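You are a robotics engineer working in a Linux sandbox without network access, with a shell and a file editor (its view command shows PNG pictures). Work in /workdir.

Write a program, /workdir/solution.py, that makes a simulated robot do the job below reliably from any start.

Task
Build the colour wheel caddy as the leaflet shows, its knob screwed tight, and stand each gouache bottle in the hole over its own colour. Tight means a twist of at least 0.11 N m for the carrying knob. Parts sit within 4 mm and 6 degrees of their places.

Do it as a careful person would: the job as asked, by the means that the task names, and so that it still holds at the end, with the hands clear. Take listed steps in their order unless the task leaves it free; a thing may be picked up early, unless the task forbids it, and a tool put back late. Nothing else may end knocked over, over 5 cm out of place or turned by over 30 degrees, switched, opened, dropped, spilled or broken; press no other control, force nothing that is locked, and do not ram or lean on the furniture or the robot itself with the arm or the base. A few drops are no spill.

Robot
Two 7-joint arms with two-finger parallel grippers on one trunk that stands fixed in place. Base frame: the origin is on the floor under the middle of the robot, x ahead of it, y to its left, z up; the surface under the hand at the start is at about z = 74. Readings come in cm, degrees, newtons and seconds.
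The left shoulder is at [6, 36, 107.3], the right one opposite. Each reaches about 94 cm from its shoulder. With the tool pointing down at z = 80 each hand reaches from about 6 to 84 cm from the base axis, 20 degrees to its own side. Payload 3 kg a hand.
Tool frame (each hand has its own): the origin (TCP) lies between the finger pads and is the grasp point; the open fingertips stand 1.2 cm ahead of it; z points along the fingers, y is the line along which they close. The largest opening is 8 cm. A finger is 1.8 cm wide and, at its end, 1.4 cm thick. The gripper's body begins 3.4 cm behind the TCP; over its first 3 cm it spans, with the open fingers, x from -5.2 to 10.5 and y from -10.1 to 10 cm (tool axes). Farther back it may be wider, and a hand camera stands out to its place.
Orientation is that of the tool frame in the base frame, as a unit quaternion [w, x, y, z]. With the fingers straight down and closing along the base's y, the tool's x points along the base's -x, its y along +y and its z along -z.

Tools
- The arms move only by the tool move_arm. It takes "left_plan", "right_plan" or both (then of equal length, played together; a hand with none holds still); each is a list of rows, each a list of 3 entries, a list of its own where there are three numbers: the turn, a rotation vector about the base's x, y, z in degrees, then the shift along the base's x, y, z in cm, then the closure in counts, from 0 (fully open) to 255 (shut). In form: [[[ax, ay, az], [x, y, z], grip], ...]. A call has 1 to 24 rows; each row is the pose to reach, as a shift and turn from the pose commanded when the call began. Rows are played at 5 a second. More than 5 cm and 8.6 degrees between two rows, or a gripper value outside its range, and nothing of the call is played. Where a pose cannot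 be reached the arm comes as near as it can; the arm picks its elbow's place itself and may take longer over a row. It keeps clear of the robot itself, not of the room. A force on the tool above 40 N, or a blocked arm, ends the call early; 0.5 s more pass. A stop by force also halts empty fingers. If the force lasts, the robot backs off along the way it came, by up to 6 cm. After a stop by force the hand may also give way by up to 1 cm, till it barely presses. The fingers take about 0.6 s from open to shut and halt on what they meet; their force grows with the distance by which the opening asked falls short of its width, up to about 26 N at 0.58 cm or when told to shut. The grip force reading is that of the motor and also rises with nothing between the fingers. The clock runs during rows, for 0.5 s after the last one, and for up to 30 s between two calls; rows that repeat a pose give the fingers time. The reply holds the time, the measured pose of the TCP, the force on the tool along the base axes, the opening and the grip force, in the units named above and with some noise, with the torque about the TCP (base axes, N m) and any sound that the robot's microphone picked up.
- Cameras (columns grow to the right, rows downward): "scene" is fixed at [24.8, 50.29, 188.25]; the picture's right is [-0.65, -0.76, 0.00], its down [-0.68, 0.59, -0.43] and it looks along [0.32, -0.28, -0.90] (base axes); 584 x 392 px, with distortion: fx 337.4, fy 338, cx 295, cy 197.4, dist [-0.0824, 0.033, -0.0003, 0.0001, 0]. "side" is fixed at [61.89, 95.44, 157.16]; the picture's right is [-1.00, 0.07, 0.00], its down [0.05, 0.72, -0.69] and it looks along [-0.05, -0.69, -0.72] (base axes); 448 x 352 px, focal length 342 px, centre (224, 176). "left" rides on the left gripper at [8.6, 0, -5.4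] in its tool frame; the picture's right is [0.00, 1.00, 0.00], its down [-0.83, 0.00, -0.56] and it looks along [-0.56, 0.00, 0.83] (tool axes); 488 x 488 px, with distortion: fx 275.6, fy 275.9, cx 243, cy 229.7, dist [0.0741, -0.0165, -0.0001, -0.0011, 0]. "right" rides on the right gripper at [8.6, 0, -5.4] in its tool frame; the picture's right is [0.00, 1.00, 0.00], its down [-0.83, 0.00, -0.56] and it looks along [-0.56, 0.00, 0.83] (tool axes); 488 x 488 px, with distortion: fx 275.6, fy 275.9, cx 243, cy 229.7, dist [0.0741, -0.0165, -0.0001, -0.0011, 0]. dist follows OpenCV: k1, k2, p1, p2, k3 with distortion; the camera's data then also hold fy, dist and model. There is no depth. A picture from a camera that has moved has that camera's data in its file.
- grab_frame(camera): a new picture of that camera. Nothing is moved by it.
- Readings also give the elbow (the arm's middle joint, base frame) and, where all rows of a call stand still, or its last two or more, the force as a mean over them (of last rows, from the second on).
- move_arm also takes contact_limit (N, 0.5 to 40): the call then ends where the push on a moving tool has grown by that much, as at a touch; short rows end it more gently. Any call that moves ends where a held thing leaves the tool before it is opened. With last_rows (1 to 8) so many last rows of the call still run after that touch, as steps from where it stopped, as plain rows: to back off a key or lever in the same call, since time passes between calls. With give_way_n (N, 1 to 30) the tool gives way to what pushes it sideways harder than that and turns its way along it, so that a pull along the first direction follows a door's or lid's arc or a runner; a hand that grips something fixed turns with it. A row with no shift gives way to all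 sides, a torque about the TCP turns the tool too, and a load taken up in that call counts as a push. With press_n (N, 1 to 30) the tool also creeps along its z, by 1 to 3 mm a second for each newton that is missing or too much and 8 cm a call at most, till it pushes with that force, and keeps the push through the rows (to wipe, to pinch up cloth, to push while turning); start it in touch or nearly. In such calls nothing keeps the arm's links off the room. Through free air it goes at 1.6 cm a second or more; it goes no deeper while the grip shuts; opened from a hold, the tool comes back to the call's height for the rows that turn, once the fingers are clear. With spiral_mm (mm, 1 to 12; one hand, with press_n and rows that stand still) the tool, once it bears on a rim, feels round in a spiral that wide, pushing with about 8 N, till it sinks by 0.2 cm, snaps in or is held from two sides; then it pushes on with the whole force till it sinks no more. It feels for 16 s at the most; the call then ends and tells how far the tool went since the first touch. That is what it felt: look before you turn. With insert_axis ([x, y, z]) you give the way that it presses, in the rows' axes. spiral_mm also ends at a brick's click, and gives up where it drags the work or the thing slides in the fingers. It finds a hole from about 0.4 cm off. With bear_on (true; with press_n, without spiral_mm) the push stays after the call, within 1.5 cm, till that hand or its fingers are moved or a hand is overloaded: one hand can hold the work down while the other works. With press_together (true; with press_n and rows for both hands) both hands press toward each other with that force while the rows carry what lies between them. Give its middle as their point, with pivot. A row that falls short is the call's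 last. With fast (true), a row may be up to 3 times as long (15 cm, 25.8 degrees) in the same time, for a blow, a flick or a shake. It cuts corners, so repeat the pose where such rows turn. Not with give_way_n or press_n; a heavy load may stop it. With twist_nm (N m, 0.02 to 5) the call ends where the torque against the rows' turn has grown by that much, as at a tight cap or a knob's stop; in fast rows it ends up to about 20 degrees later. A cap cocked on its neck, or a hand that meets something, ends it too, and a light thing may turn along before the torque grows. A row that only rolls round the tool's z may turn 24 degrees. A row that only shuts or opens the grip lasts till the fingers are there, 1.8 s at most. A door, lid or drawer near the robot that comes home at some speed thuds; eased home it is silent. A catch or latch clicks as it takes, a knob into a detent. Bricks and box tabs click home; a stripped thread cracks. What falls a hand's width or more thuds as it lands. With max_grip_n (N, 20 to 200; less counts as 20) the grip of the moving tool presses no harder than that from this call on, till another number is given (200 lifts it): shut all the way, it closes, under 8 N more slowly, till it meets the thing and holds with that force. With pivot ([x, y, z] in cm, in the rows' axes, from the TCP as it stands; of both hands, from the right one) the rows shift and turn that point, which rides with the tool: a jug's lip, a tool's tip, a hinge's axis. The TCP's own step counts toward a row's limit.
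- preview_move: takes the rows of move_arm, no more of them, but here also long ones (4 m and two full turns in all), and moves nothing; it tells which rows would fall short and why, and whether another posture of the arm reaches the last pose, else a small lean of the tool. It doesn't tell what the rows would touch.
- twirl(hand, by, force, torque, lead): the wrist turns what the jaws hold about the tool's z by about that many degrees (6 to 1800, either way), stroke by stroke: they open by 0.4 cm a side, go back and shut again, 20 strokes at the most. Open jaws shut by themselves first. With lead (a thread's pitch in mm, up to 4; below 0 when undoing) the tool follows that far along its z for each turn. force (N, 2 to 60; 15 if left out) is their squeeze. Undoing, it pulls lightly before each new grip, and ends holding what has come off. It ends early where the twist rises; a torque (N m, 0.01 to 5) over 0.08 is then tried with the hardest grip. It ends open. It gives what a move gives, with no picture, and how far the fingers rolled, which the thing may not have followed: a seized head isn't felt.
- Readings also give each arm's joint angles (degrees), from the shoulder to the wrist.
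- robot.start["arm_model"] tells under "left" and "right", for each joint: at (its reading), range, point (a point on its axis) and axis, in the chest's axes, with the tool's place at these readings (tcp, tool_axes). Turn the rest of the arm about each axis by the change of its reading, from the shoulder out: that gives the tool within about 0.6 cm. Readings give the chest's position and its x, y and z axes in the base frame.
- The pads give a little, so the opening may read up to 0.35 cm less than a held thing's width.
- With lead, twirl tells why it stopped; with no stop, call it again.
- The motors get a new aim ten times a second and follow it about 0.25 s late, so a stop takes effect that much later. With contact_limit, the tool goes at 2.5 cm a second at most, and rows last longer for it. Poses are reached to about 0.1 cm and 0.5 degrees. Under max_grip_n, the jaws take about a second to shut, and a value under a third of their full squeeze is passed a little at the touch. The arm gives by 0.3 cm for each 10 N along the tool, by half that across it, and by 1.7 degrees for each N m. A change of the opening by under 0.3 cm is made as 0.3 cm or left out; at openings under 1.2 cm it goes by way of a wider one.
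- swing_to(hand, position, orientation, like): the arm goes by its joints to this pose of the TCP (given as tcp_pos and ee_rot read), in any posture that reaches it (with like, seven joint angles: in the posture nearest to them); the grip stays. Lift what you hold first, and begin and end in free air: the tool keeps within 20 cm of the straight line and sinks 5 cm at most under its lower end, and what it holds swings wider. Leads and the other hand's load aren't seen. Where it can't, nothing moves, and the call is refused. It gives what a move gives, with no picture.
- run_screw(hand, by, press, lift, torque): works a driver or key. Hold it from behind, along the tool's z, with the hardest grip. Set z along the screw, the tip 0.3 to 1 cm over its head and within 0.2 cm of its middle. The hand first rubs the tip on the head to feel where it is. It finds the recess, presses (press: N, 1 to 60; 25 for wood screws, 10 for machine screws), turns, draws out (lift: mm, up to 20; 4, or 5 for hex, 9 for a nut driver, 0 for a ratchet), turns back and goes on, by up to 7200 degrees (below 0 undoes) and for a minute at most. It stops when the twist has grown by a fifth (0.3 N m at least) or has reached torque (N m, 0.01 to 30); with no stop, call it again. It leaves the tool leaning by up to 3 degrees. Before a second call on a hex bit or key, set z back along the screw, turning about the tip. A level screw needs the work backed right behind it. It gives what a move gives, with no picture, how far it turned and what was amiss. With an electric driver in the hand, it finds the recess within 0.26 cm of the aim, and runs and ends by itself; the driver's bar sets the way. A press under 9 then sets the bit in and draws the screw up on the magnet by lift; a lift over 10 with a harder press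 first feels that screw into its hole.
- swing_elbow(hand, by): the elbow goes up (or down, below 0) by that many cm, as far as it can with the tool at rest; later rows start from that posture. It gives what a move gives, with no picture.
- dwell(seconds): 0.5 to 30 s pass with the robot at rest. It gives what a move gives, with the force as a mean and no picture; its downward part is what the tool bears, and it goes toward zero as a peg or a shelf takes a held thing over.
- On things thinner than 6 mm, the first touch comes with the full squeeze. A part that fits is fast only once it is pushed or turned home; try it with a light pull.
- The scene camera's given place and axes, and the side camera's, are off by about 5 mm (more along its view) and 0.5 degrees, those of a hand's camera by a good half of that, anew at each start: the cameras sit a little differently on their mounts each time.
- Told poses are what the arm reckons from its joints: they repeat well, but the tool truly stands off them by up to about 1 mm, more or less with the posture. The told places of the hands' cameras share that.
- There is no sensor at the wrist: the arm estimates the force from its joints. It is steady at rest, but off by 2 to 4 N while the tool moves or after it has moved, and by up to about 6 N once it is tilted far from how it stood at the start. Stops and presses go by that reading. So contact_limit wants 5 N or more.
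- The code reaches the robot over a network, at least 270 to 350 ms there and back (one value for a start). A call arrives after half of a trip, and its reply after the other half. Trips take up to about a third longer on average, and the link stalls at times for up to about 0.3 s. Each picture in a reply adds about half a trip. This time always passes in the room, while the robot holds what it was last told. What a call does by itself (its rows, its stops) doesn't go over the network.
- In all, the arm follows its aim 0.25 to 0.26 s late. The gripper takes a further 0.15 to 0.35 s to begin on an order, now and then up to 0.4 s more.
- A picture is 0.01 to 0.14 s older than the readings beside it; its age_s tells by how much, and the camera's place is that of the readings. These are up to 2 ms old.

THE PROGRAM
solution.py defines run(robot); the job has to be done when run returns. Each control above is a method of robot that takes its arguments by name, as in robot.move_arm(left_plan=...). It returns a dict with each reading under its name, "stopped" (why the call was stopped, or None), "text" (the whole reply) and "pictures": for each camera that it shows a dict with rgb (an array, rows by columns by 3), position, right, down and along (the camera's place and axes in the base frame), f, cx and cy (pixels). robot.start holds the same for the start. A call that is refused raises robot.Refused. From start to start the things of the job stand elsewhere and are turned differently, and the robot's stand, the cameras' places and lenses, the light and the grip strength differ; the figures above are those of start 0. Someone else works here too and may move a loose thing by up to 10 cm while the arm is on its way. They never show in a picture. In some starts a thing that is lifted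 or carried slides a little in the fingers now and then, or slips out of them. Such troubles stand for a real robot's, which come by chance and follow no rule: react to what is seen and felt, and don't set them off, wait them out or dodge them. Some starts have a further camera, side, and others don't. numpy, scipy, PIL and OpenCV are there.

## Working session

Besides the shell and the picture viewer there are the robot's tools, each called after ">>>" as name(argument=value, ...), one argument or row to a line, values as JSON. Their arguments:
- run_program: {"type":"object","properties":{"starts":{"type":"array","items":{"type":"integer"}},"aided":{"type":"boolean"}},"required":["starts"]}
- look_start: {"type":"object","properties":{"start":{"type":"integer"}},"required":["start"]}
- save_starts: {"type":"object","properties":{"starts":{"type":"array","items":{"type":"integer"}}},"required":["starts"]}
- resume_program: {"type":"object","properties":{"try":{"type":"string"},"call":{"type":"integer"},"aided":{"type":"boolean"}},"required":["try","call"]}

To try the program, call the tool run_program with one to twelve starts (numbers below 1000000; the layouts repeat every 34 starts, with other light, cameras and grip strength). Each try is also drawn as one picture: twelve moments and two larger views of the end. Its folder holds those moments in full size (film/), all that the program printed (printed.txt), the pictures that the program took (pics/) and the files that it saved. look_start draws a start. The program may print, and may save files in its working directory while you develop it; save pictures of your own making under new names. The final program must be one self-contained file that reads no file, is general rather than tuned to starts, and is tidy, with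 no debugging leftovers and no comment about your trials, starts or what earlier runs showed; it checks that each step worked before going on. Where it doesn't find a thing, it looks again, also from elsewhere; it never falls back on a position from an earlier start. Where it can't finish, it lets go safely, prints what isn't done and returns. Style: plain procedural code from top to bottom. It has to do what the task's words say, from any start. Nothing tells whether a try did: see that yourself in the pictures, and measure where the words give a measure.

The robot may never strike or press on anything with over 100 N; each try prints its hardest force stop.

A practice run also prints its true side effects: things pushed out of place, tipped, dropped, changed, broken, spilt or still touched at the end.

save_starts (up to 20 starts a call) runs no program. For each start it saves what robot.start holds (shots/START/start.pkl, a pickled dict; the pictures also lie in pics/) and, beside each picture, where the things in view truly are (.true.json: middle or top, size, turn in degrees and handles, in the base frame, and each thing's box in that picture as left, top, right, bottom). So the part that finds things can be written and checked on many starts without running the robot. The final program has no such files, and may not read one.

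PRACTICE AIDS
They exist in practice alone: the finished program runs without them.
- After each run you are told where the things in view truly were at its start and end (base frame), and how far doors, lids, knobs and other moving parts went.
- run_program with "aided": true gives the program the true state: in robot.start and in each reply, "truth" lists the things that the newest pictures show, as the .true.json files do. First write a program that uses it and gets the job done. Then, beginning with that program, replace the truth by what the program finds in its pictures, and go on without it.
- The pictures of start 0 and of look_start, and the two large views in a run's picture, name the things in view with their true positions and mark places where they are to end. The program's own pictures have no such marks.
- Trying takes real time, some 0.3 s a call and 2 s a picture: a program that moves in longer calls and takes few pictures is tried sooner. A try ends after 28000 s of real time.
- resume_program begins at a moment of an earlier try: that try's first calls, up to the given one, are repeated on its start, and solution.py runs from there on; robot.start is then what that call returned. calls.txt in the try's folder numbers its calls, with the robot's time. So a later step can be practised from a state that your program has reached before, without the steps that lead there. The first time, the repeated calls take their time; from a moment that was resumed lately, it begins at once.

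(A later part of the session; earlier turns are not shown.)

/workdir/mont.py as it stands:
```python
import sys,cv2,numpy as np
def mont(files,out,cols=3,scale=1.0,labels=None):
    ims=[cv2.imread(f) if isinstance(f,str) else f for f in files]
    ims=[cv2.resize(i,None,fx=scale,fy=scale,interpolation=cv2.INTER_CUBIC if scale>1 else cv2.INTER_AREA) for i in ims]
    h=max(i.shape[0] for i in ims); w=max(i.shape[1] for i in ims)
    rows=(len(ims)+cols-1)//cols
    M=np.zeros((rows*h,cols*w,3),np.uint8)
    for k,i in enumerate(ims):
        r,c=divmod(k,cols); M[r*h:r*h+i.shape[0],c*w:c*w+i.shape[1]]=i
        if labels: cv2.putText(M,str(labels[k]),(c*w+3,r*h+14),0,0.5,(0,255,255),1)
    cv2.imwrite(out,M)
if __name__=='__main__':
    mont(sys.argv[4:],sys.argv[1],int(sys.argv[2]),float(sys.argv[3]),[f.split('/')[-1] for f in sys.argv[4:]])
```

View /workdir/v/a.png

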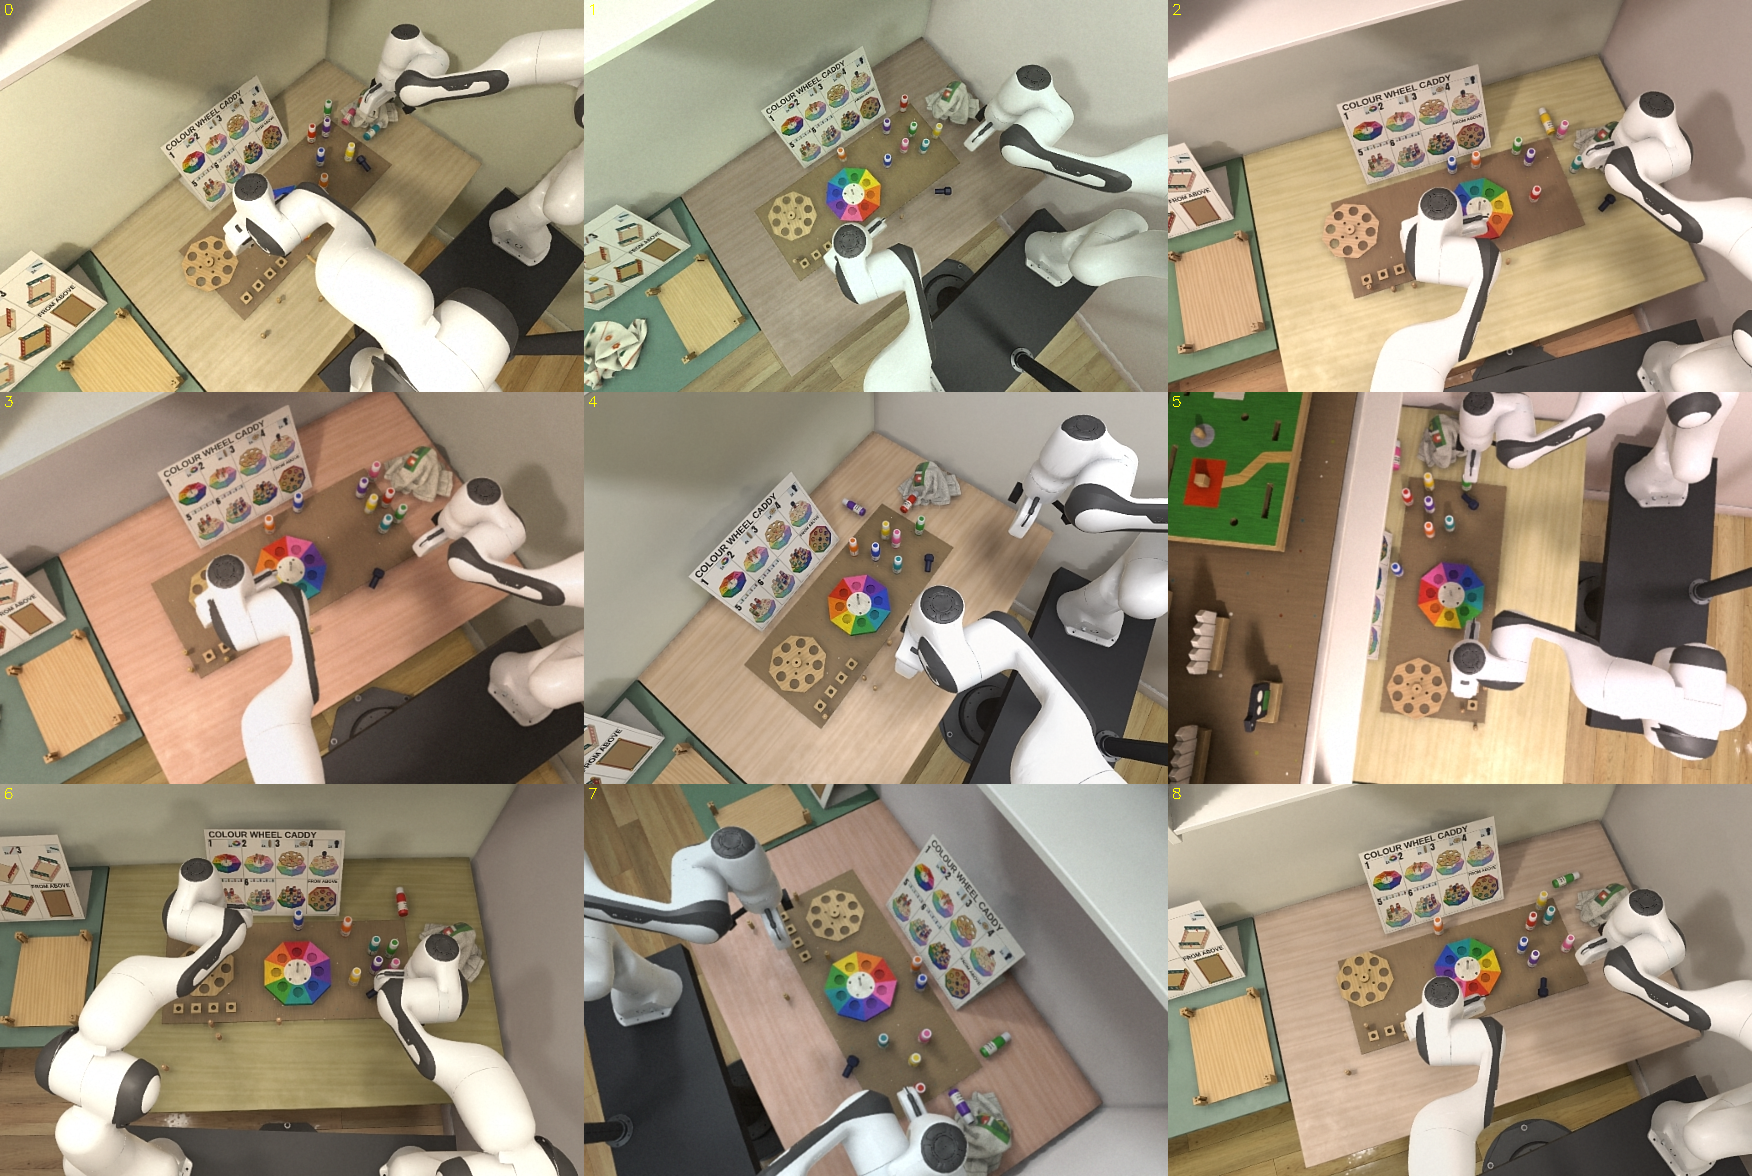

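View /workdir/v/b.png

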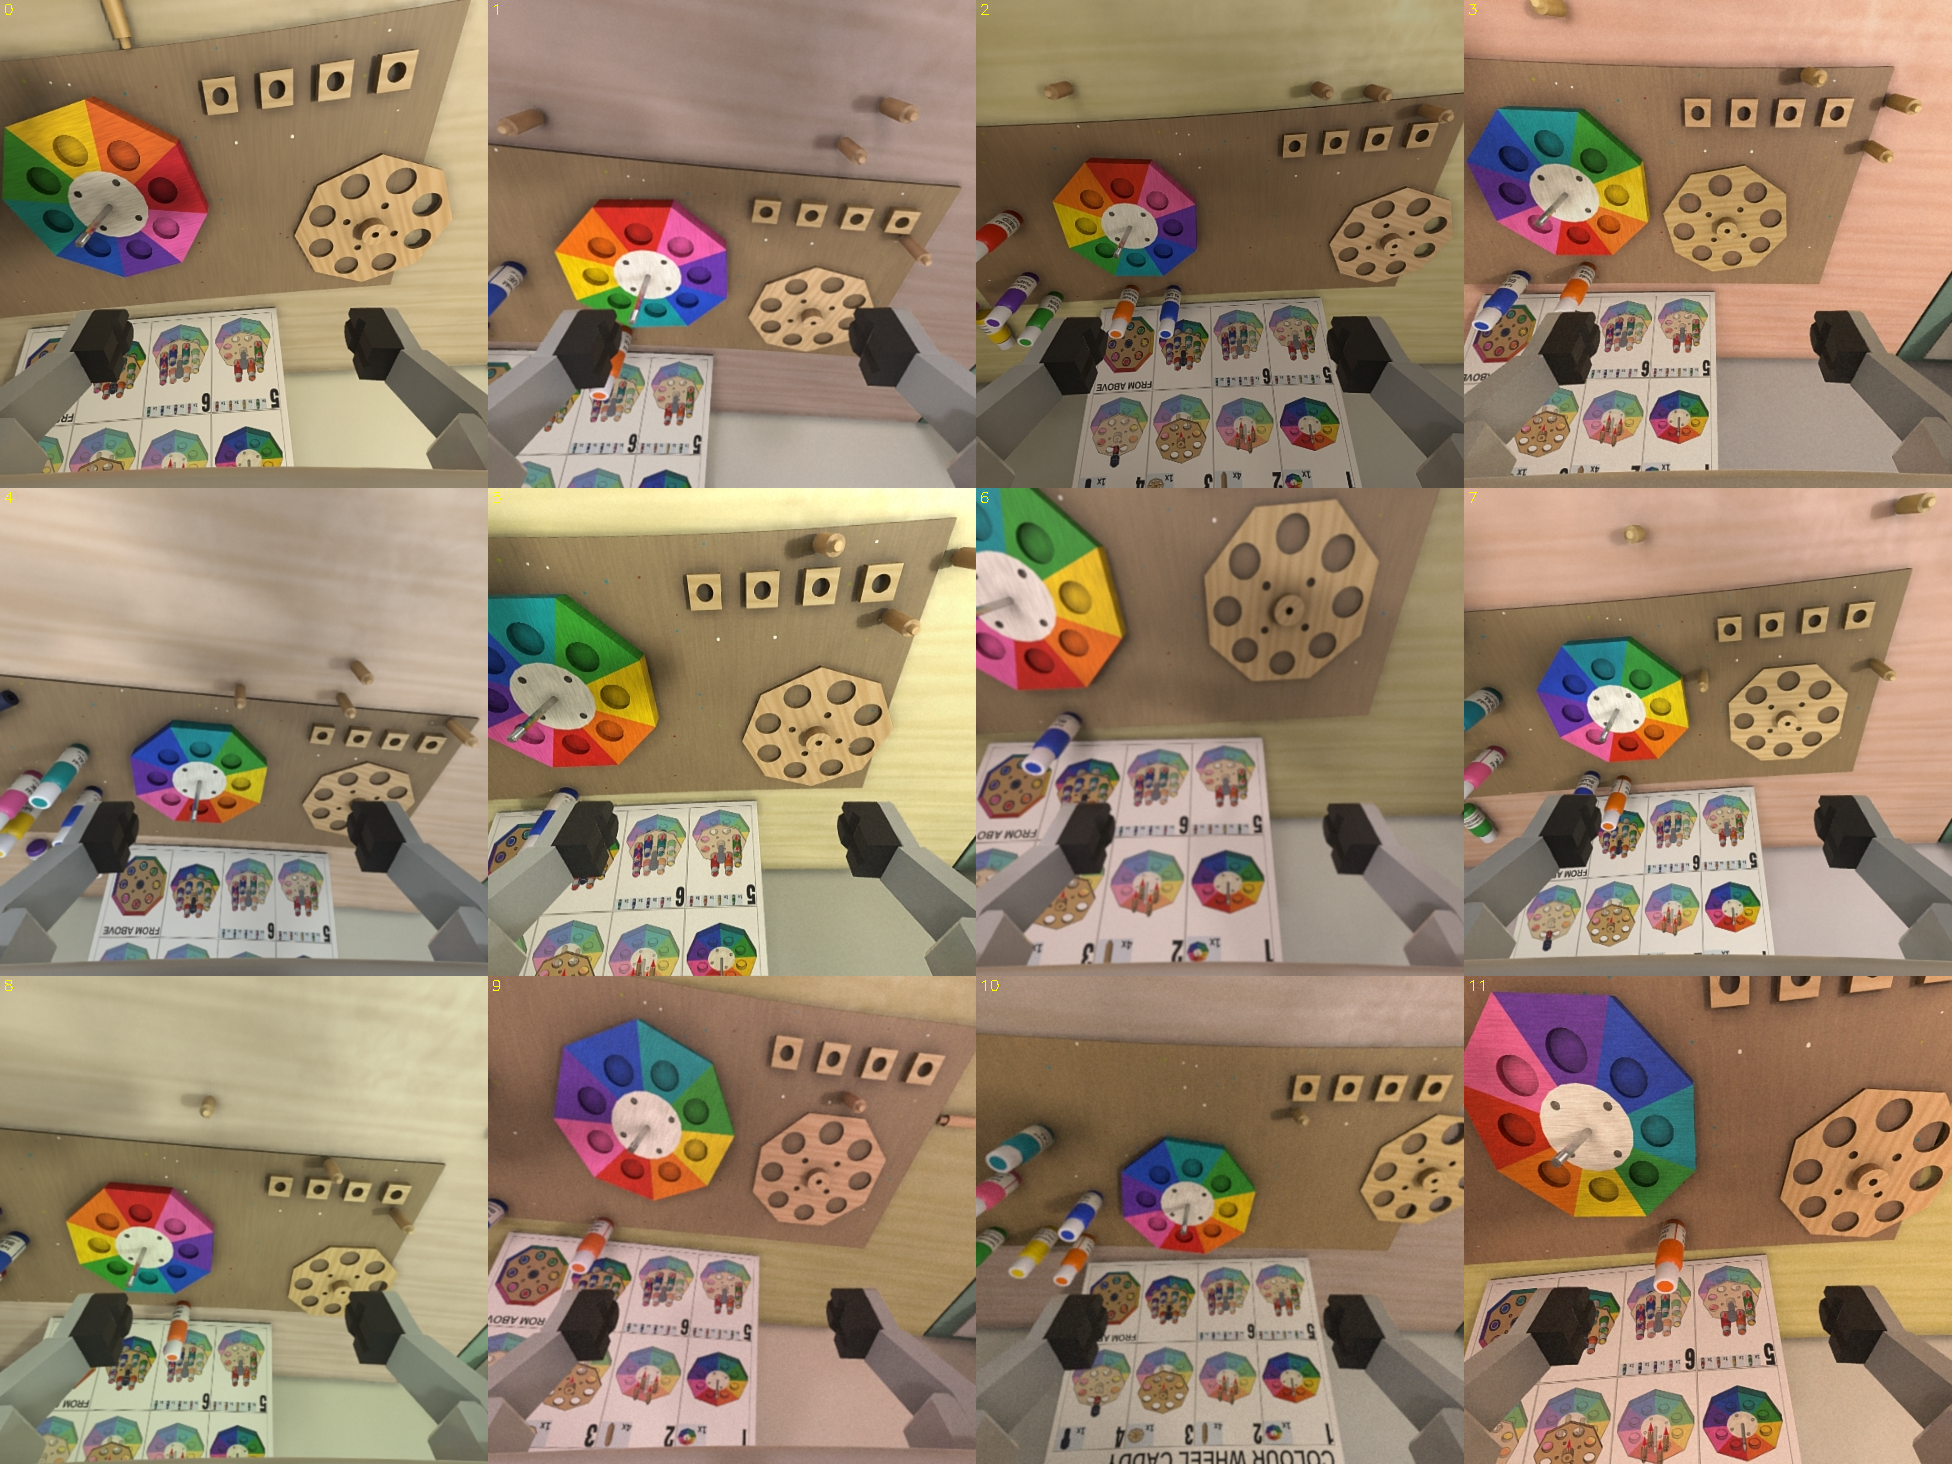

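```bash
cd /workdir; cat > truth.py <<'E'
import json,glob,pickle,numpy as np
def truth(s):
    T={}
    for f in sorted(glob.glob(f'/workdir/shots/{s}/pics/*.true.json')):
        for t in json.load(open(f))['things']:
            T[(t['name'],tuple(t['centre']))]=t
    return list(T.values())
def short(n): return n.replace(' gouache bottle','').replace('colour wheel ','').replace('spacer ','').replace('carrying ','').replace('guide ','')
E
python3 - <<'E'
from truth import *
for s in range(34):
    T=truth(s)
    d=pickle.load(open(f'/workdir/shots/{s}/start.pkl','rb'))
    o=[]
    for t in T:
        n=short(t['name']);c=t['centre']
        if n in('base','plate','knob') or (t.get('tilt') or 0)>3:
            o.append(f"{n}({c[0]:.0f},{c[1]:.0f},{c[2]:.1f} y{t['yaw']:.0f} t{t['tilt']})")
    nb=sum('bottle' in t['name'] for t in T); npil=sum('pillar' in t['name'] for t in T)
    print(s,nb,npil,'side' in d['pictures'],' '.join(o))
E
```

```text
0 8 4 True base(62,22,79.4 y18 t0) pillar(44,27,74.8 y98 t90) plate(66,54,75.7 y-150 t0) teal(68,-28,75.6 y-175 t90) pink(80,-26,76.1 y15 t84) knob(59,-13,76.2 y175 t81)
1 8 4 True base(72,5,79.3 y90 t0) plate(82,29,75.6 y162 t0) knob(50,-22,75.5 y121 t80)
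2 8 4 True base(65,5,79.1 y89 t0) plate(68,45,75.7 y-108 t0) yellow(89,-25,75.6 y-86 t90) knob(57,-35,75.6 y-161 t80)
3 8 4 True base(69,5,80.0 y-91 t0) plate(75,28,76.2 y100 t0) knob(53,-16,76.6 y122 t72)
4 8 4 True base(71,-0,79.1 y-96 t0) plate(78,26,75.6 y71 t0) red(76,-44,76.0 y11 t84) purple(93,-32,75.5 y-95 t90) knob(58,-25,76.1 y111 t81)
5 8 4 True base(67,14,80.0 y-87 t0) plate(73,45,76.3 y-151 t0) pink(93,-32,76.2 y-174 t90) knob(65,-18,76.8 y-37 t81)
6 8 4 True base(65,-2,79.8 y-87 t0) plate(65,28,76.1 y-177 t0) red(91,-36,76.0 y-85 t90) knob(59,-26,76.7 y50 t80)
7 8 4 True base(64,10,79.2 y-85 t0) plate(67,36,75.6 y-85 t0) green(93,-23,75.5 y-82 t90) purple(75,-34,76.9 y-161 t71) knob(52,-11,75.9 y-143 t72)
8 8 4 True base(75,2,78.8 y84 t0) plate(85,34,75.3 y177 t0) green(92,-42,75.2 y1 t90) knob(60,-18,75.8 y-30 t81)
9 8 4 True base(68,6,79.8 y-118 t0) pillar(69,46,75.3 y174 t90) plate(76,29,76.2 y-97 t0) green(90,-33,76.1 y-96 t90) knob(58,-16,76.7 y-83 t81)
10 8 4 True base(77,12,78.4 y-99 t0) plate(72,48,74.9 y83 t0) red(88,-35,74.8 y12 t90) knob(48,-17,74.8 y16 t80)
11 8 4 True base(64,2,79.4 y-180 t0) pillar(56,41,74.8 y10 t90) plate(70,32,75.7 y176 t0) red(72,-47,76.3 y-9 t81) knob(48,-21,75.6 y93 t81)
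12 8 4 True base(71,15,80.0 y-175 t0) plate(68,41,76.5 y89 t0) purple(62,-32,76.4 y-177 t90) knob(55,-10,77.0 y56 t80)
13 8 4 True base(63,-6,78.5 y-77 t0) plate(69,26,74.9 y-119 t0) teal(86,-39,74.8 y85 t90) knob(53,-42,75.4 y-93 t80)
14 8 4 True base(71,-7,78.3 y-91 t0) plate(80,22,74.8 y0 t0) knob(53,-24,74.7 y76 t80)
15 8 4 True base(66,-4,78.4 y-81 t0) pillar(47,32,73.9 y91 t90) plate(70,25,74.8 y-86 t0) knob(56,-26,75.3 y90 t81)
16 8 4 True base(77,-3,78.2 y-174 t0) plate(78,28,74.8 y-100 t0) knob(57,-27,75.3 y-105 t81)
17 8 4 True base(67,0,79.9 y-92 t0) plate(76,26,76.3 y178 t0) red(92,-27,76.2 y-92 t90) green(78,-46,76.6 y-180 t84) pink(91,-34,76.2 y-93 t90) knob(57,-26,76.8 y-36 t81)
18 8 4 True base(74,10,79.3 y70 t0) plate(70,34,75.8 y90 t0) yellow(66,-42,75.7 y-2 t90) green(91,-36,75.7 y87 t90) knob(58,-22,76.3 y-66 t81)
19 8 4 True base(66,22,78.6 y92 t0) plate(68,52,74.9 y20 t0) red(92,-20,74.8 y93 t90) yellow(92,-11,74.8 y92 t90) green(80,-32,75.3 y-85 t83) knob(44,-8,74.8 y-16 t80)
20 8 4 True base(70,18,78.8 y-84 t0) pillar(55,5,74.5 y-79 t90) plate(75,55,75.4 y42 t0) knob(68,-6,75.9 y164 t80)
21 8 4 True base(65,13,79.2 y-90 t0) plate(69,36,75.6 y-89 t0) green(83,-34,75.5 y-177 t90) purple(91,-26,75.5 y-91 t90) knob(56,-12,76.1 y14 t80)
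22 8 4 True base(67,8,78.8 y-91 t0) plate(77,35,75.2 y-169 t0) purple(92,-22,75.1 y88 t90) pink(68,-38,75.1 y-4 t90) knob(54,-19,75.7 y121 t81)
23 8 4 True base(64,-2,79.7 y-5 t0) plate(69,33,76.3 y1 t0) green(87,-25,76.2 y-93 t90) knob(47,-22,76.2 y171 t80)
24 8 4 True base(69,9,80.1 y-94 t0) plate(81,37,76.3 y-91 t0) yellow(91,-29,76.3 y-96 t90) knob(62,-16,76.9 y-58 t80)
25 8 4 True base(65,-0,78.6 y-96 t0) plate(74,34,75.0 y130 t0) knob(44,-21,74.9 y-144 t80)
26 8 4 True base(65,16,79.7 y90 t0) plate(73,43,76.2 y-141 t0) red(92,-23,76.1 y91 t90) green(90,-8,76.1 y-89 t90) knob(53,-11,76.5 y-121 t72)
27 8 4 True base(68,13,79.7 y15 t0) plate(68,44,76.2 y175 t0) yellow(71,-35,76.1 y0 t90) green(92,-13,76.1 y97 t90) purple(79,-34,76.8 y-15 t82) knob(58,-15,76.7 y175 t81)
28 8 4 True base(65,-5,79.1 y-95 t0) plate(77,25,75.5 y-6 t0) green(62,-50,75.4 y-5 t90) pink(65,-51,76.1 y178 t81) knob(51,-29,76.0 y-79 t81)
29 8 4 True base(67,6,79.8 y-96 t0) plate(73,43,76.1 y-81 t0) yellow(63,-39,76.0 y-16 t90) knob(49,-19,76.5 y173 t72)
30 8 4 True base(68,9,79.3 y-92 t0) plate(71,41,75.6 y93 t0) yellow(78,-38,76.0 y-2 t84) pink(92,-23,75.5 y96 t90) knob(53,-14,75.9 y179 t72)
31 8 4 True base(67,4,80.3 y-95 t0) pillar(52,30,75.7 y-93 t90) plate(75,39,76.6 y-90 t0) pink(58,-40,76.6 y170 t90) knob(40,-11,76.6 y122 t80)
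32 8 4 True base(68,1,79.1 y-85 t0) plate(73,26,75.5 y-94 t0) pink(72,-45,75.4 y5 t90) knob(63,-32,76.0 y72 t81)
33 8 4 True base(80,10,79.6 y94 t0) plate(78,40,76.1 y36 t0) red(93,-28,76.0 y-94 t90) knob(62,-17,76.6 y44 t81)
```

```bash
cd /workdir; python3 -c "
from mont import *
mont([f'shots/{i}/pics/000_right.png' for i in range(12)],'v/b.png',4,1.0,list(range(12)))
im=cv2.imread('shots/2/pics/000_left.png')[280:,90:400][::-1,::-1]
im2=cv2.imread('shots/10/pics/000_left.png')[270:,70:400][::-1,::-1]
mont([im,im2],'v/c.png',1,4.0)
"
```

```text
(no output)
```

View /workdir/v/b.png

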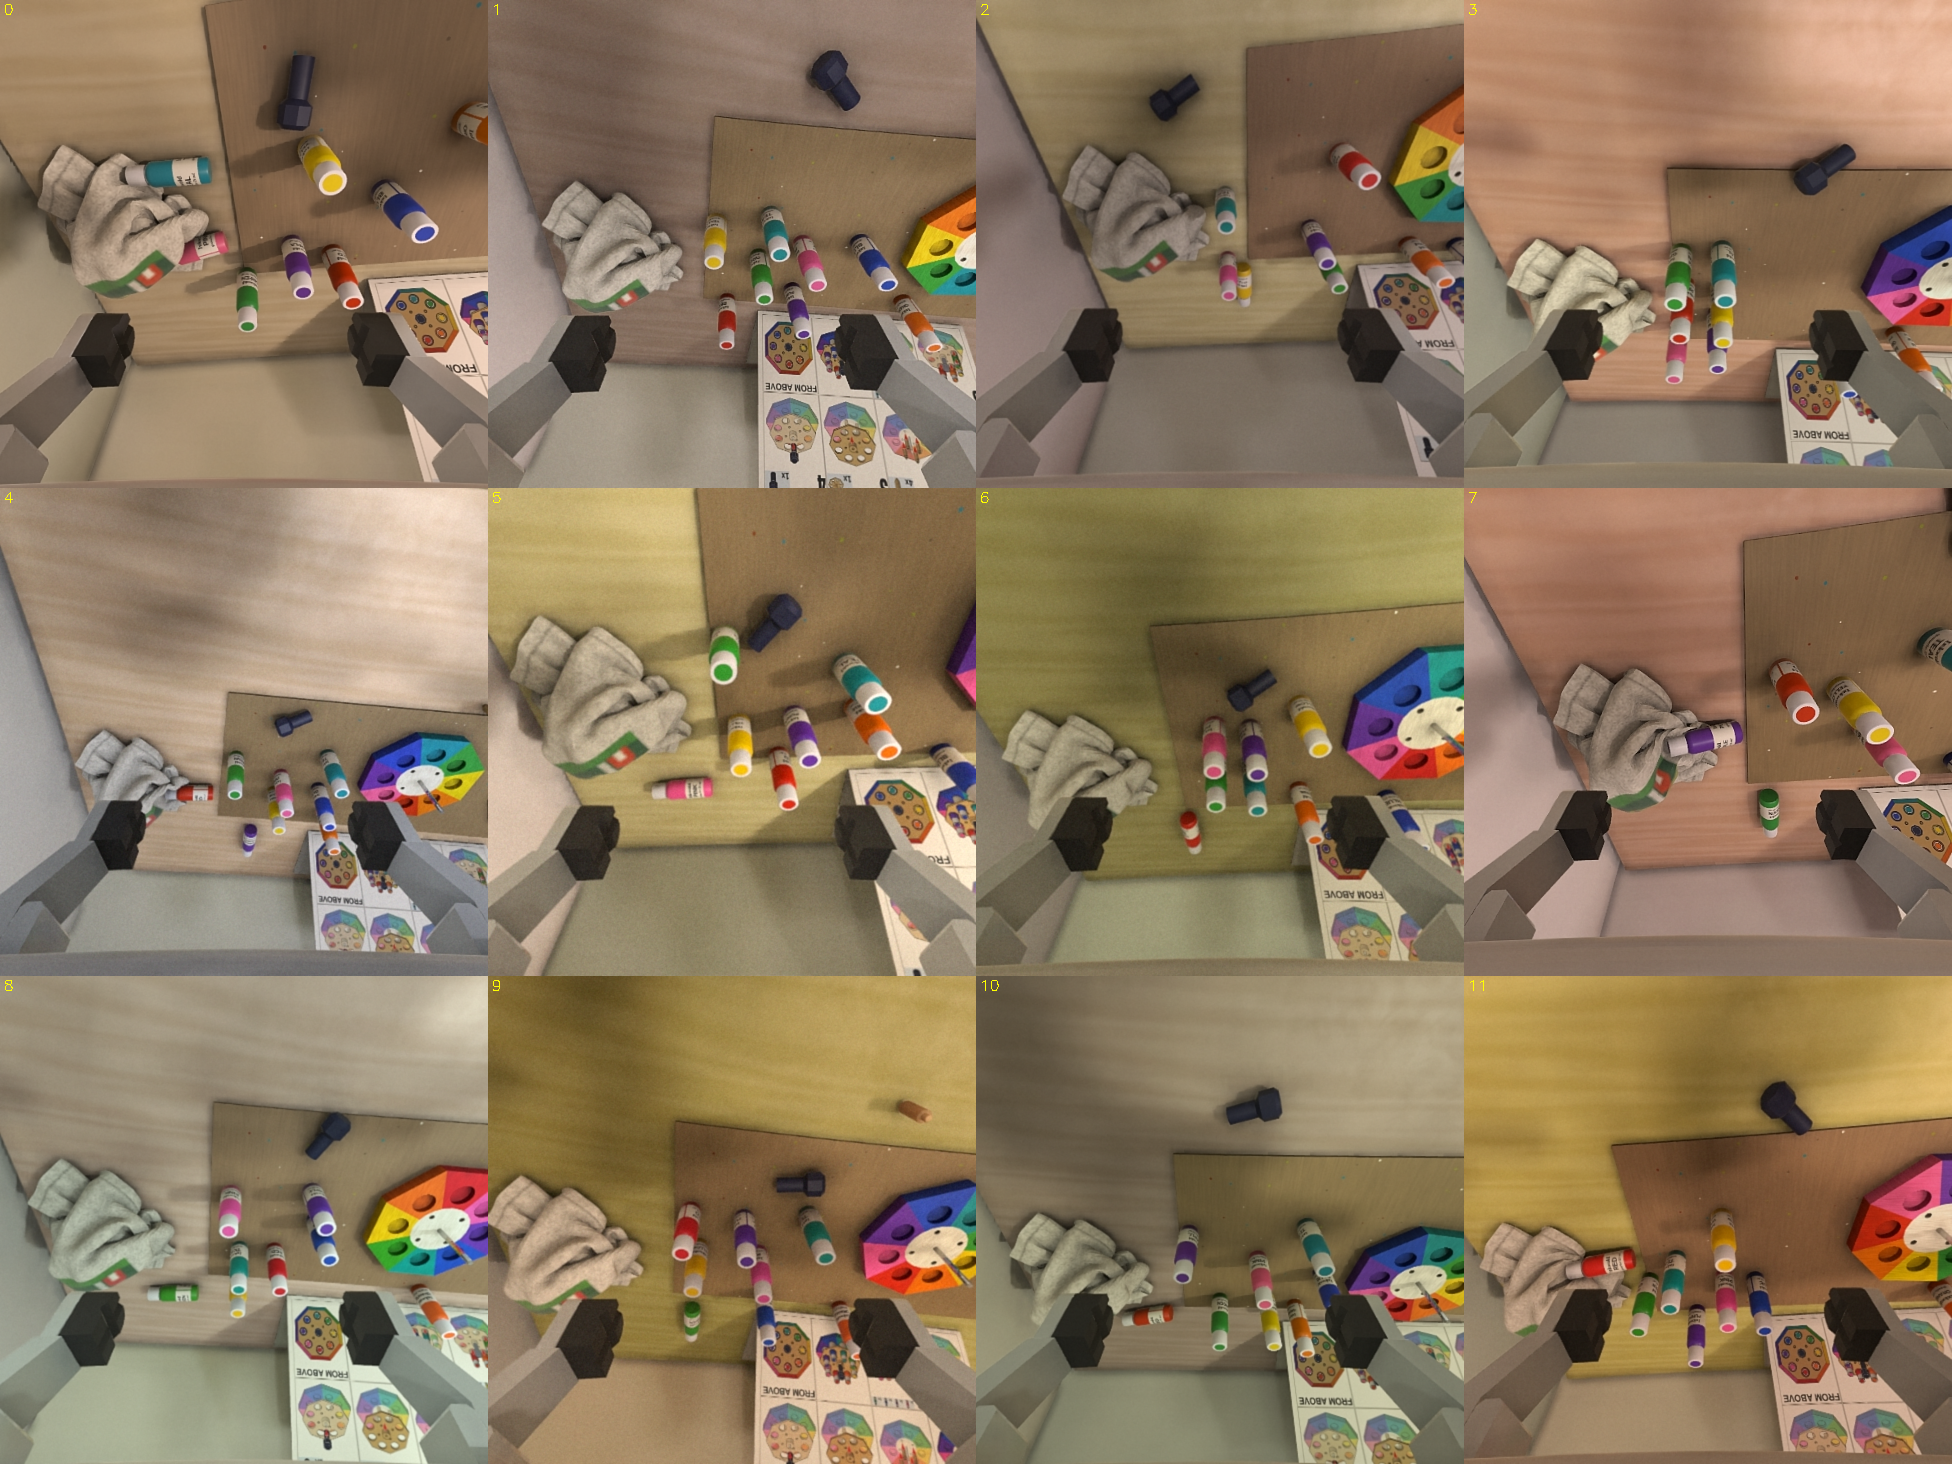

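```bash
cd /workdir; mkdir -p exp; cat > exp/lib0.py <<'E'
import numpy as np, cv2, pickle, time
from scipy.spatial.transform import Rotation as Rot
def pose(r,h):
    q=r[h+'_ee_rot']; return np.array(r[h+'_tcp_pos'],float), Rot.from_quat([q[1],q[2],q[3],q[0]]).as_matrix()
DOWN=np.diag([-1.,1,-1])
def rot(ax,d): return Rot.from_rotvec(np.radians(d)*np.array(ax,float)/np.linalg.norm(ax)).as_matrix()
def tool(yaw=0,pitch=0): return rot([0,0,1],yaw)@rot([0,1,0],pitch)@DOWN
S={}
def init(robot):
    S['r']=robot.start; S['robot']=robot; S['g']={'left':0,'right':0}
def go(h,p,R=None,g=None,step=4.5,**kw):
    robot=S['robot']
    while True:
        p0,R0=pose(S['r'],h)
        if R is None: R=R0
        if g is not None: S['g'][h]=g
        d=np.array(p,float)-p0; w=np.degrees(Rot.from_matrix(R@R0.T).as_rotvec())
        n=max(1,int(np.ceil(max(np.linalg.norm(d)/step,np.linalg.norm(w)/8))))
        rows=[[list(w*k/n),list(d*k/n),S['g'][h]] for k in range(1,min(n,24)+1)]
        t=time.time()
        r=robot.move_arm(**{h+'_plan':rows},**kw); S['r']=r
        print('go',h,np.round(p,2),'->',r[h+'_tcp_pos'],'t',r['t'],'stop',r['stopped'],'pics',list(r.get('pictures',{})),'real %.1f'%(time.time()-t))
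        if n<=24 or r['stopped']: return r
def shot(c):
    t=time.time(); r=S['robot'].grab_frame(camera=c); print('shot',c,'real %.1f'%(time.time()-t), list(r.keys())); return r['pictures'][c]
def camat(h,c,yaw,pitch):
    R=tool(yaw,pitch); go(h,np.array(c)-R@np.array([8.6,0,-5.4]),R); return shot(h)
E
cat exp/lib0.py > solution.py; cat >> solution.py <<'E'
def run(robot):
    init(robot)
    print([a for a in dir(robot) if not a.startswith('_')])
    r=go('left',[54,37,105]); print(r['text']); print(list(r.keys()))
    camat('left',[66,28,103],8,-15)
    camat('left',[70,35,98],8,-15)
    camat('left',[70,21,98],8,-15)
    camat('left',[50,22,100],0,0)
    camat('left',[62,22,100],0,30)
    camat('left',[50,22,96],0,0)
    camat('left',[58,54,96],0,0)
    camat('left',[56,54,88],0,0)
    camat('left',[56,54,100],0,0)
    camat('left',[33,26.7,100],0,0)
    camat('left',[36,26.7,86],0,0)
    camat('left',[30,44.3,100],0,0)
    camat('left',[30,44.3,88],0,0)
    camat('left',[30,44.3,100],0,0)
    camat('right',[47,-13.4,96],0,0)
    camat('right',[46,-13.4,88],0,0)
    camat('right',[46,-13.4,100],0,0)
    shot('scene');shot('side')
E
```

```text
(no output)
```

>>> run_program(
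  starts=[0],
  aided=true,
)

```text
start 0: the program ran to its end; ended at 46 s after 37 calls; force stops 0; side effects: none; picture: runs/003_start0/film.png
truly, at the start (base frame, cm): colour wheel base middle [62.1, 21.9, 79.4], turned 18.0 degrees; spacer pillar middle [35.8, 54.8, 76.8], turned 166.0 degrees; spacer pillar middle [41.1, 44.3, 76.8], turned -67.0 degrees; spacer pillar middle [32.6, 33.7, 76.8], turned 30.0 degrees; spacer pillar middle [44.1, 26.7, 74.8], turned 98.0 degrees; guide plate middle [66.3, 54.3, 75.7], turned -150.0 degrees; red gouache bottle middle [81.2, -5.7, 79.6], turned 145.0 degrees; orange gouache bottle middle [62.2, 5.6, 79.6], turned 154.0 degrees; yellow gouache bottle middle [65.2, -10.9, 79.6], turned 89.0 degrees; green gouache bottle middle [85.8, -18.5, 79.6], turned -27.0 degrees; teal gouache bottle middle [68.0, -28.1, 75.6], turned -175.0 degrees; blue gouache bottle middle [70.9, -0.8, 79.6], turned 101.0 degrees; purple gouache bottle middle [79.4, -11.9, 79.6], turned -36.0 degrees; pink gouache bottle middle [79.8, -26.4, 76.1], turned 15.0 degrees; carrying knob middle [59.3, -13.4, 76.2], turned 175.0 degrees; painted t-shirt middle [76.1, -34.2, 76.9], its own corners (two of the hem, then the upper outer ends) [[74.7, -26.2, 74.2], [76.3, -33.4, 74.1], [66.9, -40.1, 74.1], [83.1, -27.8, 74.1]], the middle of its top edge [74.7, -42.8, 74.5], 21% lying open
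truly, at the end (base frame, cm): colour wheel base middle [62.1, 21.9, 79.4], turned 18.0 degrees; spacer pillar middle [35.8, 54.8, 76.8], turned 166.0 degrees; spacer pillar middle [41.1, 44.3, 76.8], turned -67.0 degrees; spacer pillar middle [32.6, 33.7, 76.8], turned 30.0 degrees; spacer pillar middle [44.1, 26.7, 74.8], turned 98.0 degrees; guide plate middle [66.3, 54.3, 75.7], turned -150.0 degrees; red gouache bottle middle [81.2, -5.7, 79.6], turned 145.0 degrees; orange gouache bottle middle [62.2, 5.6, 79.6], turned 154.0 degrees; yellow gouache bottle middle [65.2, -10.9, 79.6], turned 89.0 degrees; green gouache bottle middle [85.8, -18.5, 79.6], turned -27.0 degrees; teal gouache bottle middle [68.0, -28.1, 75.6], turned -175.0 degrees; blue gouache bottle middle [70.9, -0.8, 79.6], turned 101.0 degrees; purple gouache bottle middle [79.4, -11.9, 79.6], turned -36.0 degrees; pink gouache bottle middle [79.8, -26.4, 76.1], turned 15.0 degrees; carrying knob middle [59.3, -13.4, 76.2], turned 175.0 degrees; painted t-shirt middle [76.1, -34.2, 76.9], its own corners (two of the hem, then the upper outer ends) [[74.7, -26.2, 74.2], [76.3, -33.4, 74.1], [66.9, -40.1, 74.1], [83.1, -27.8, 74.1]], the middle of its top edge [74.7, -42.8, 74.5], 21% lying open
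stopped', 'text', 'taken', 'truth', 'pictures']
go left [79.61 22.35 95.01] -> [79.53, 22.41, 94.89] t 8.6 stop None pics [] real 0.9
shot left real 0.6 ['stopped', 'text', 'taken', 'truth', 'pictures']
go left [58.6 22.  94.6] -> [58.62, 21.94, 94.62] t 11.1 stop None pics [] real 0.9
shot left real 0.7 ['stopped', 'text', 'taken', 'truth', 'pictures']
go left [66.75 22.   91.02] -> [66.8, 22.08, 91.05] t 14.2 stop None pics [] real 1.3
shot left real 0.7 ['stopped', 'text', 'taken', 'truth', 'pictures']
go left [58.6 22.  90.6] -> [58.52, 22.01, 90.6] t 16.6 stop None pics [] real 0.8
shot left real 0.9 ['stopped', 'text', 'taken', 'truth', 'pictures']
go left [66.6 54.  90.6] -> [66.65, 53.94, 90.64] t 19.8 stop None pics [] real 1.1
shot left real 0.8 ['stopped', 'text', 'taken', 'truth', 'pictures']
go left [64.6 54.  82.6] -> [64.55, 54.03, 82.51] t 22.0 stop None pics [] real 0.7
shot left real 0.9 ['stopped', 'text', 'taken', 'truth', 'pictures']
go left [64.6 54.  94.6] -> [64.64, 53.95, 94.69] t 24.3 stop None pics [] real 0.8
shot left real 0.7 ['stopped', 'text', 'taken', 'truth', 'pictures']
go left [41.6 26.7 94.6] -> [41.49, 26.78, 94.6] t 27.5 stop None pics [] real 1.1
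shot left real 0.9 ['stopped', 'text', 'taken', 'truth', 'pictures']
go left [44.6 26.7 80.6] -> [44.66, 26.61, 80.57] t 29.8 stop None pics [] real 0.8
shot left real 0.8 ['stopped', 'text', 'taken', 'truth', 'pictures']
go left [38.6 44.3 94.6] -> [38.74, 44.32, 94.59] t 33.3 stop None pics [] real 1.3
shot left real 0.9 ['stopped', 'text', 'taken', 'truth', 'pictures']
go left [38.6 44.3 82.6] -> [38.54, 44.29, 82.67] t 35.4 stop None pics [] real 0.7
shot left real 0.7 ['stopped', 'text', 'taken', 'truth', 'pictures']
go left [38.6 44.3 94.6] -> [38.63, 44.33, 94.48] t 37.8 stop None pics [] real 0.9
shot left real 0.6 ['stopped', 'text', 'taken', 'truth', 'pictures']
go right [ 55.6 -13.4  90.6] -> [55.54, -13.37, 90.56] t 40.1 stop None pics [] real 0.8
shot right real 0.9 ['stopped', 'text', 'taken', 'truth', 'pictures']
go right [ 54.6 -13.4  82.6] -> [54.7, -13.45, 82.76] t 42.0 stop None pics [] real 0.7
shot right real 0.7 ['stopped', 'text', 'taken', 'truth', 'pictures']
go right [ 54.6 -13.4  94.6] -> [54.54, -13.43, 94.4] t 44.1 stop None pics [] real 0.7
shot right real 0.7 ['stopped', 'text', 'taken', 'truth', 'pictures']
shot scene real 0.8 ['stopped', 'text', 'taken', 'truth', 'pictures']
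shot side real 0.6 ['stopped', 'text', 'taken', 'truth', 'pictures']
```

```bash
cd /workdir; ls runs/003_start0 runs/003_start0/pics | head -70; head -c 3000 runs/003_start0/printed.txt; head -5 runs/003_start0/calls.txt
```

```text
runs/003_start0:
calls.txt
film
film.png
pics
printed.txt
solution.py

runs/003_start0/pics:
000_left.json
000_left.png
000_right.json
000_right.png
000_scene.json
000_scene.png
000_side.json
000_side.png
003_left.json
003_left.png
006_left.json
006_left.png
008_left.json
008_left.png
010_left.json
010_left.png
013_left.json
013_left.png
016_left.json
016_left.png
018_left.json
018_left.png
021_left.json
021_left.png
023_left.json
023_left.png
026_left.json
026_left.png
028_left.json
028_left.png
031_left.json
031_left.png
033_left.json
033_left.png
035_left.json
035_left.png
038_right.json
038_right.png
040_right.json
040_right.png
042_right.json
042_right.png
043_scene.json
043_scene.png
044_side.json
044_side.png
['Refused', 'start']
go left [ 54  37 105] -> [53.97, 37.0, 104.94] t 1.2 stop None pics [] real 0.6
t: 1.2
left_tcp_pos: [53.97, 37.0, 104.94]
left_ee_rot: [0.0, 0.0, 1.0, 0.0]
left_wrist_force: [-0.2, -1.3, -0.6]
left_torque: [0.11, -0.08, -0.01]
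left_gripper_width: 8.0
left_grip_force: 0.1
left_joint angles: [-1.3, -10.2, 0.2, 133.5, 0.0, 56.7, -1.2]
left_elbow: [8.5, 36.01, 139.9]
right_tcp_pos: [63.1, -19.01, 102.41]
right_ee_rot: [0.0, 0.001, 1.0, 0.0]
right_wrist_force: [1.1, 0.7, -0.7]
right_torque: [0.02, 0.23, -0.22]
right_gripper_width: 8.0
right_grip_force: 0.0
right_joint angles: [12.5, 10.7, 4.2, 111.9, -0.9, 57.5, 17.2]
right_elbow: [19.49, -32.4, 136.78]
left joints allow a turn about the tool's z of: [210.0, -120.0]
chest position: [0.03, -0.0, 107.31]
chest axes: [[1.0, 0.0, -0.0002], [0.0, 1.0, -0.0001], [0.0002, 0.0001, 1.0]]
['stopped', 'text', 't', 'left_tcp_pos', 'left_ee_rot', 'left_wrist_force', 'left_torque', 'left_gripper_width', 'left_grip_force', 'left_joint angles', 'left_elbow', 'right_tcp_pos', 'right_ee_rot', 'right_wrist_force', 'right_torque', 'right_gripper_width', 'right_grip_force', 'right_joint angles', 'right_elbow', "left joints allow a turn about the tool's z of", 'chest position', 'chest axes', 'truth', 'pictures']
go left [ 75.61  29.35 100.01] -> [75.61, 29.35, 100.14] t 3.4 stop None pics [] real 1.3
shot left real 0.7 ['stopped', 'text', 'taken', 'truth', 'pictures']
go left [79.61 36.35 95.01] -> [79.66, 36.33, 95.03] t 6.3 stop None pics [] real 1.0
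shot left real 0.8 ['stopped', 'text', 'taken', 'truth', 'pictures']
go left [79.61 22.35 95.01] -> [79.53, 22.41, 94.89] t 8.6 stop None pics [] real 0.9
shot left real 0.6 ['stopped', 'text', 'taken', 'truth', 'pictures']
go left [58.6 22.  94.6] -> [58.62, 21.94, 94.62] t 11.1 stop None pics [] real 0.9
shot left real 0.7 ['stopped', 'text', 'taken', 'truth', 'pictures']
go left [66.75 22.   91.02] -> [66.8, 22.08, 91.05] t 14.2 stop None pics [] real 1.3
shot left real 0.7 ['stopped', 'text', 'taken', 'truth', 'pictures']
go left [58.6 22.  90.6] -> [58.52, 22.01, 90.6] t 16.6 stop None pics [] real 0.8
shot left real 0.9 ['stopped', 'text', 'taken', 'truth', 'pictures']
go left [66.6 54.  90.6] -> [66.65, 53.94, 90.64] t 19.8 stop None pics [] real 1.1
shot left real 0.8 ['stopped', 'text', 'taken', 'truth', 'pictures']
go left [64.6 54.  82.6] -> [64.55, 54.03, 82.51] t 22.0 stop None pics [] real 0.7
shot left real 0.9 ['stopped', 'text', 'taken', 'truth', 'pictures']
go left [64.6 54.  94.6] -> [64.64, 53.95, 94.69] t 24.3 stop None pics [] real 0.8
shot left real 0.7 ['stopped', 'text', 'taken', 'truth', 'pictures']
go left [41.6 26.7 94.6] -> [41.49, 26.78, 94.6] t 27.5 stop None pics [] real 1.1
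shot left real 0.9 ['stopped', 'text', 'taken', 'truth', 'pictures']
go left [44.6 26.7 80.6] -> [44.66, 26.61, 80.57] t 29.8 stop None pics [] real 0.8
shot left real 0.8 ['stopped', 'text', 'taken', 'truth', 'pictures']
go left [38.6 44.3 94.6] -> [1 1.2 s move_arm
2 3.4 s move_arm
3 3.8 s grab_frame
4 6.3 s move_arm
5 6.6 s grab_frame
```

```bash
cd /workdir; python3 -c "
from mont import *
P='runs/003_start0/pics/'
ims=[cv2.imread(P+f'{n:03d}_left.png')[::-1,::-1][60:330] for n in (3,6,8)]
mont(ims,'v/c.png',1,2.6)
mont([P+f'{n:03d}_left.png' for n in (10,13,16,18,21,26,28,33)]+[P+'040_right.png'],'v/a.png',3,1.35)
"
```

```text
(no output)
```

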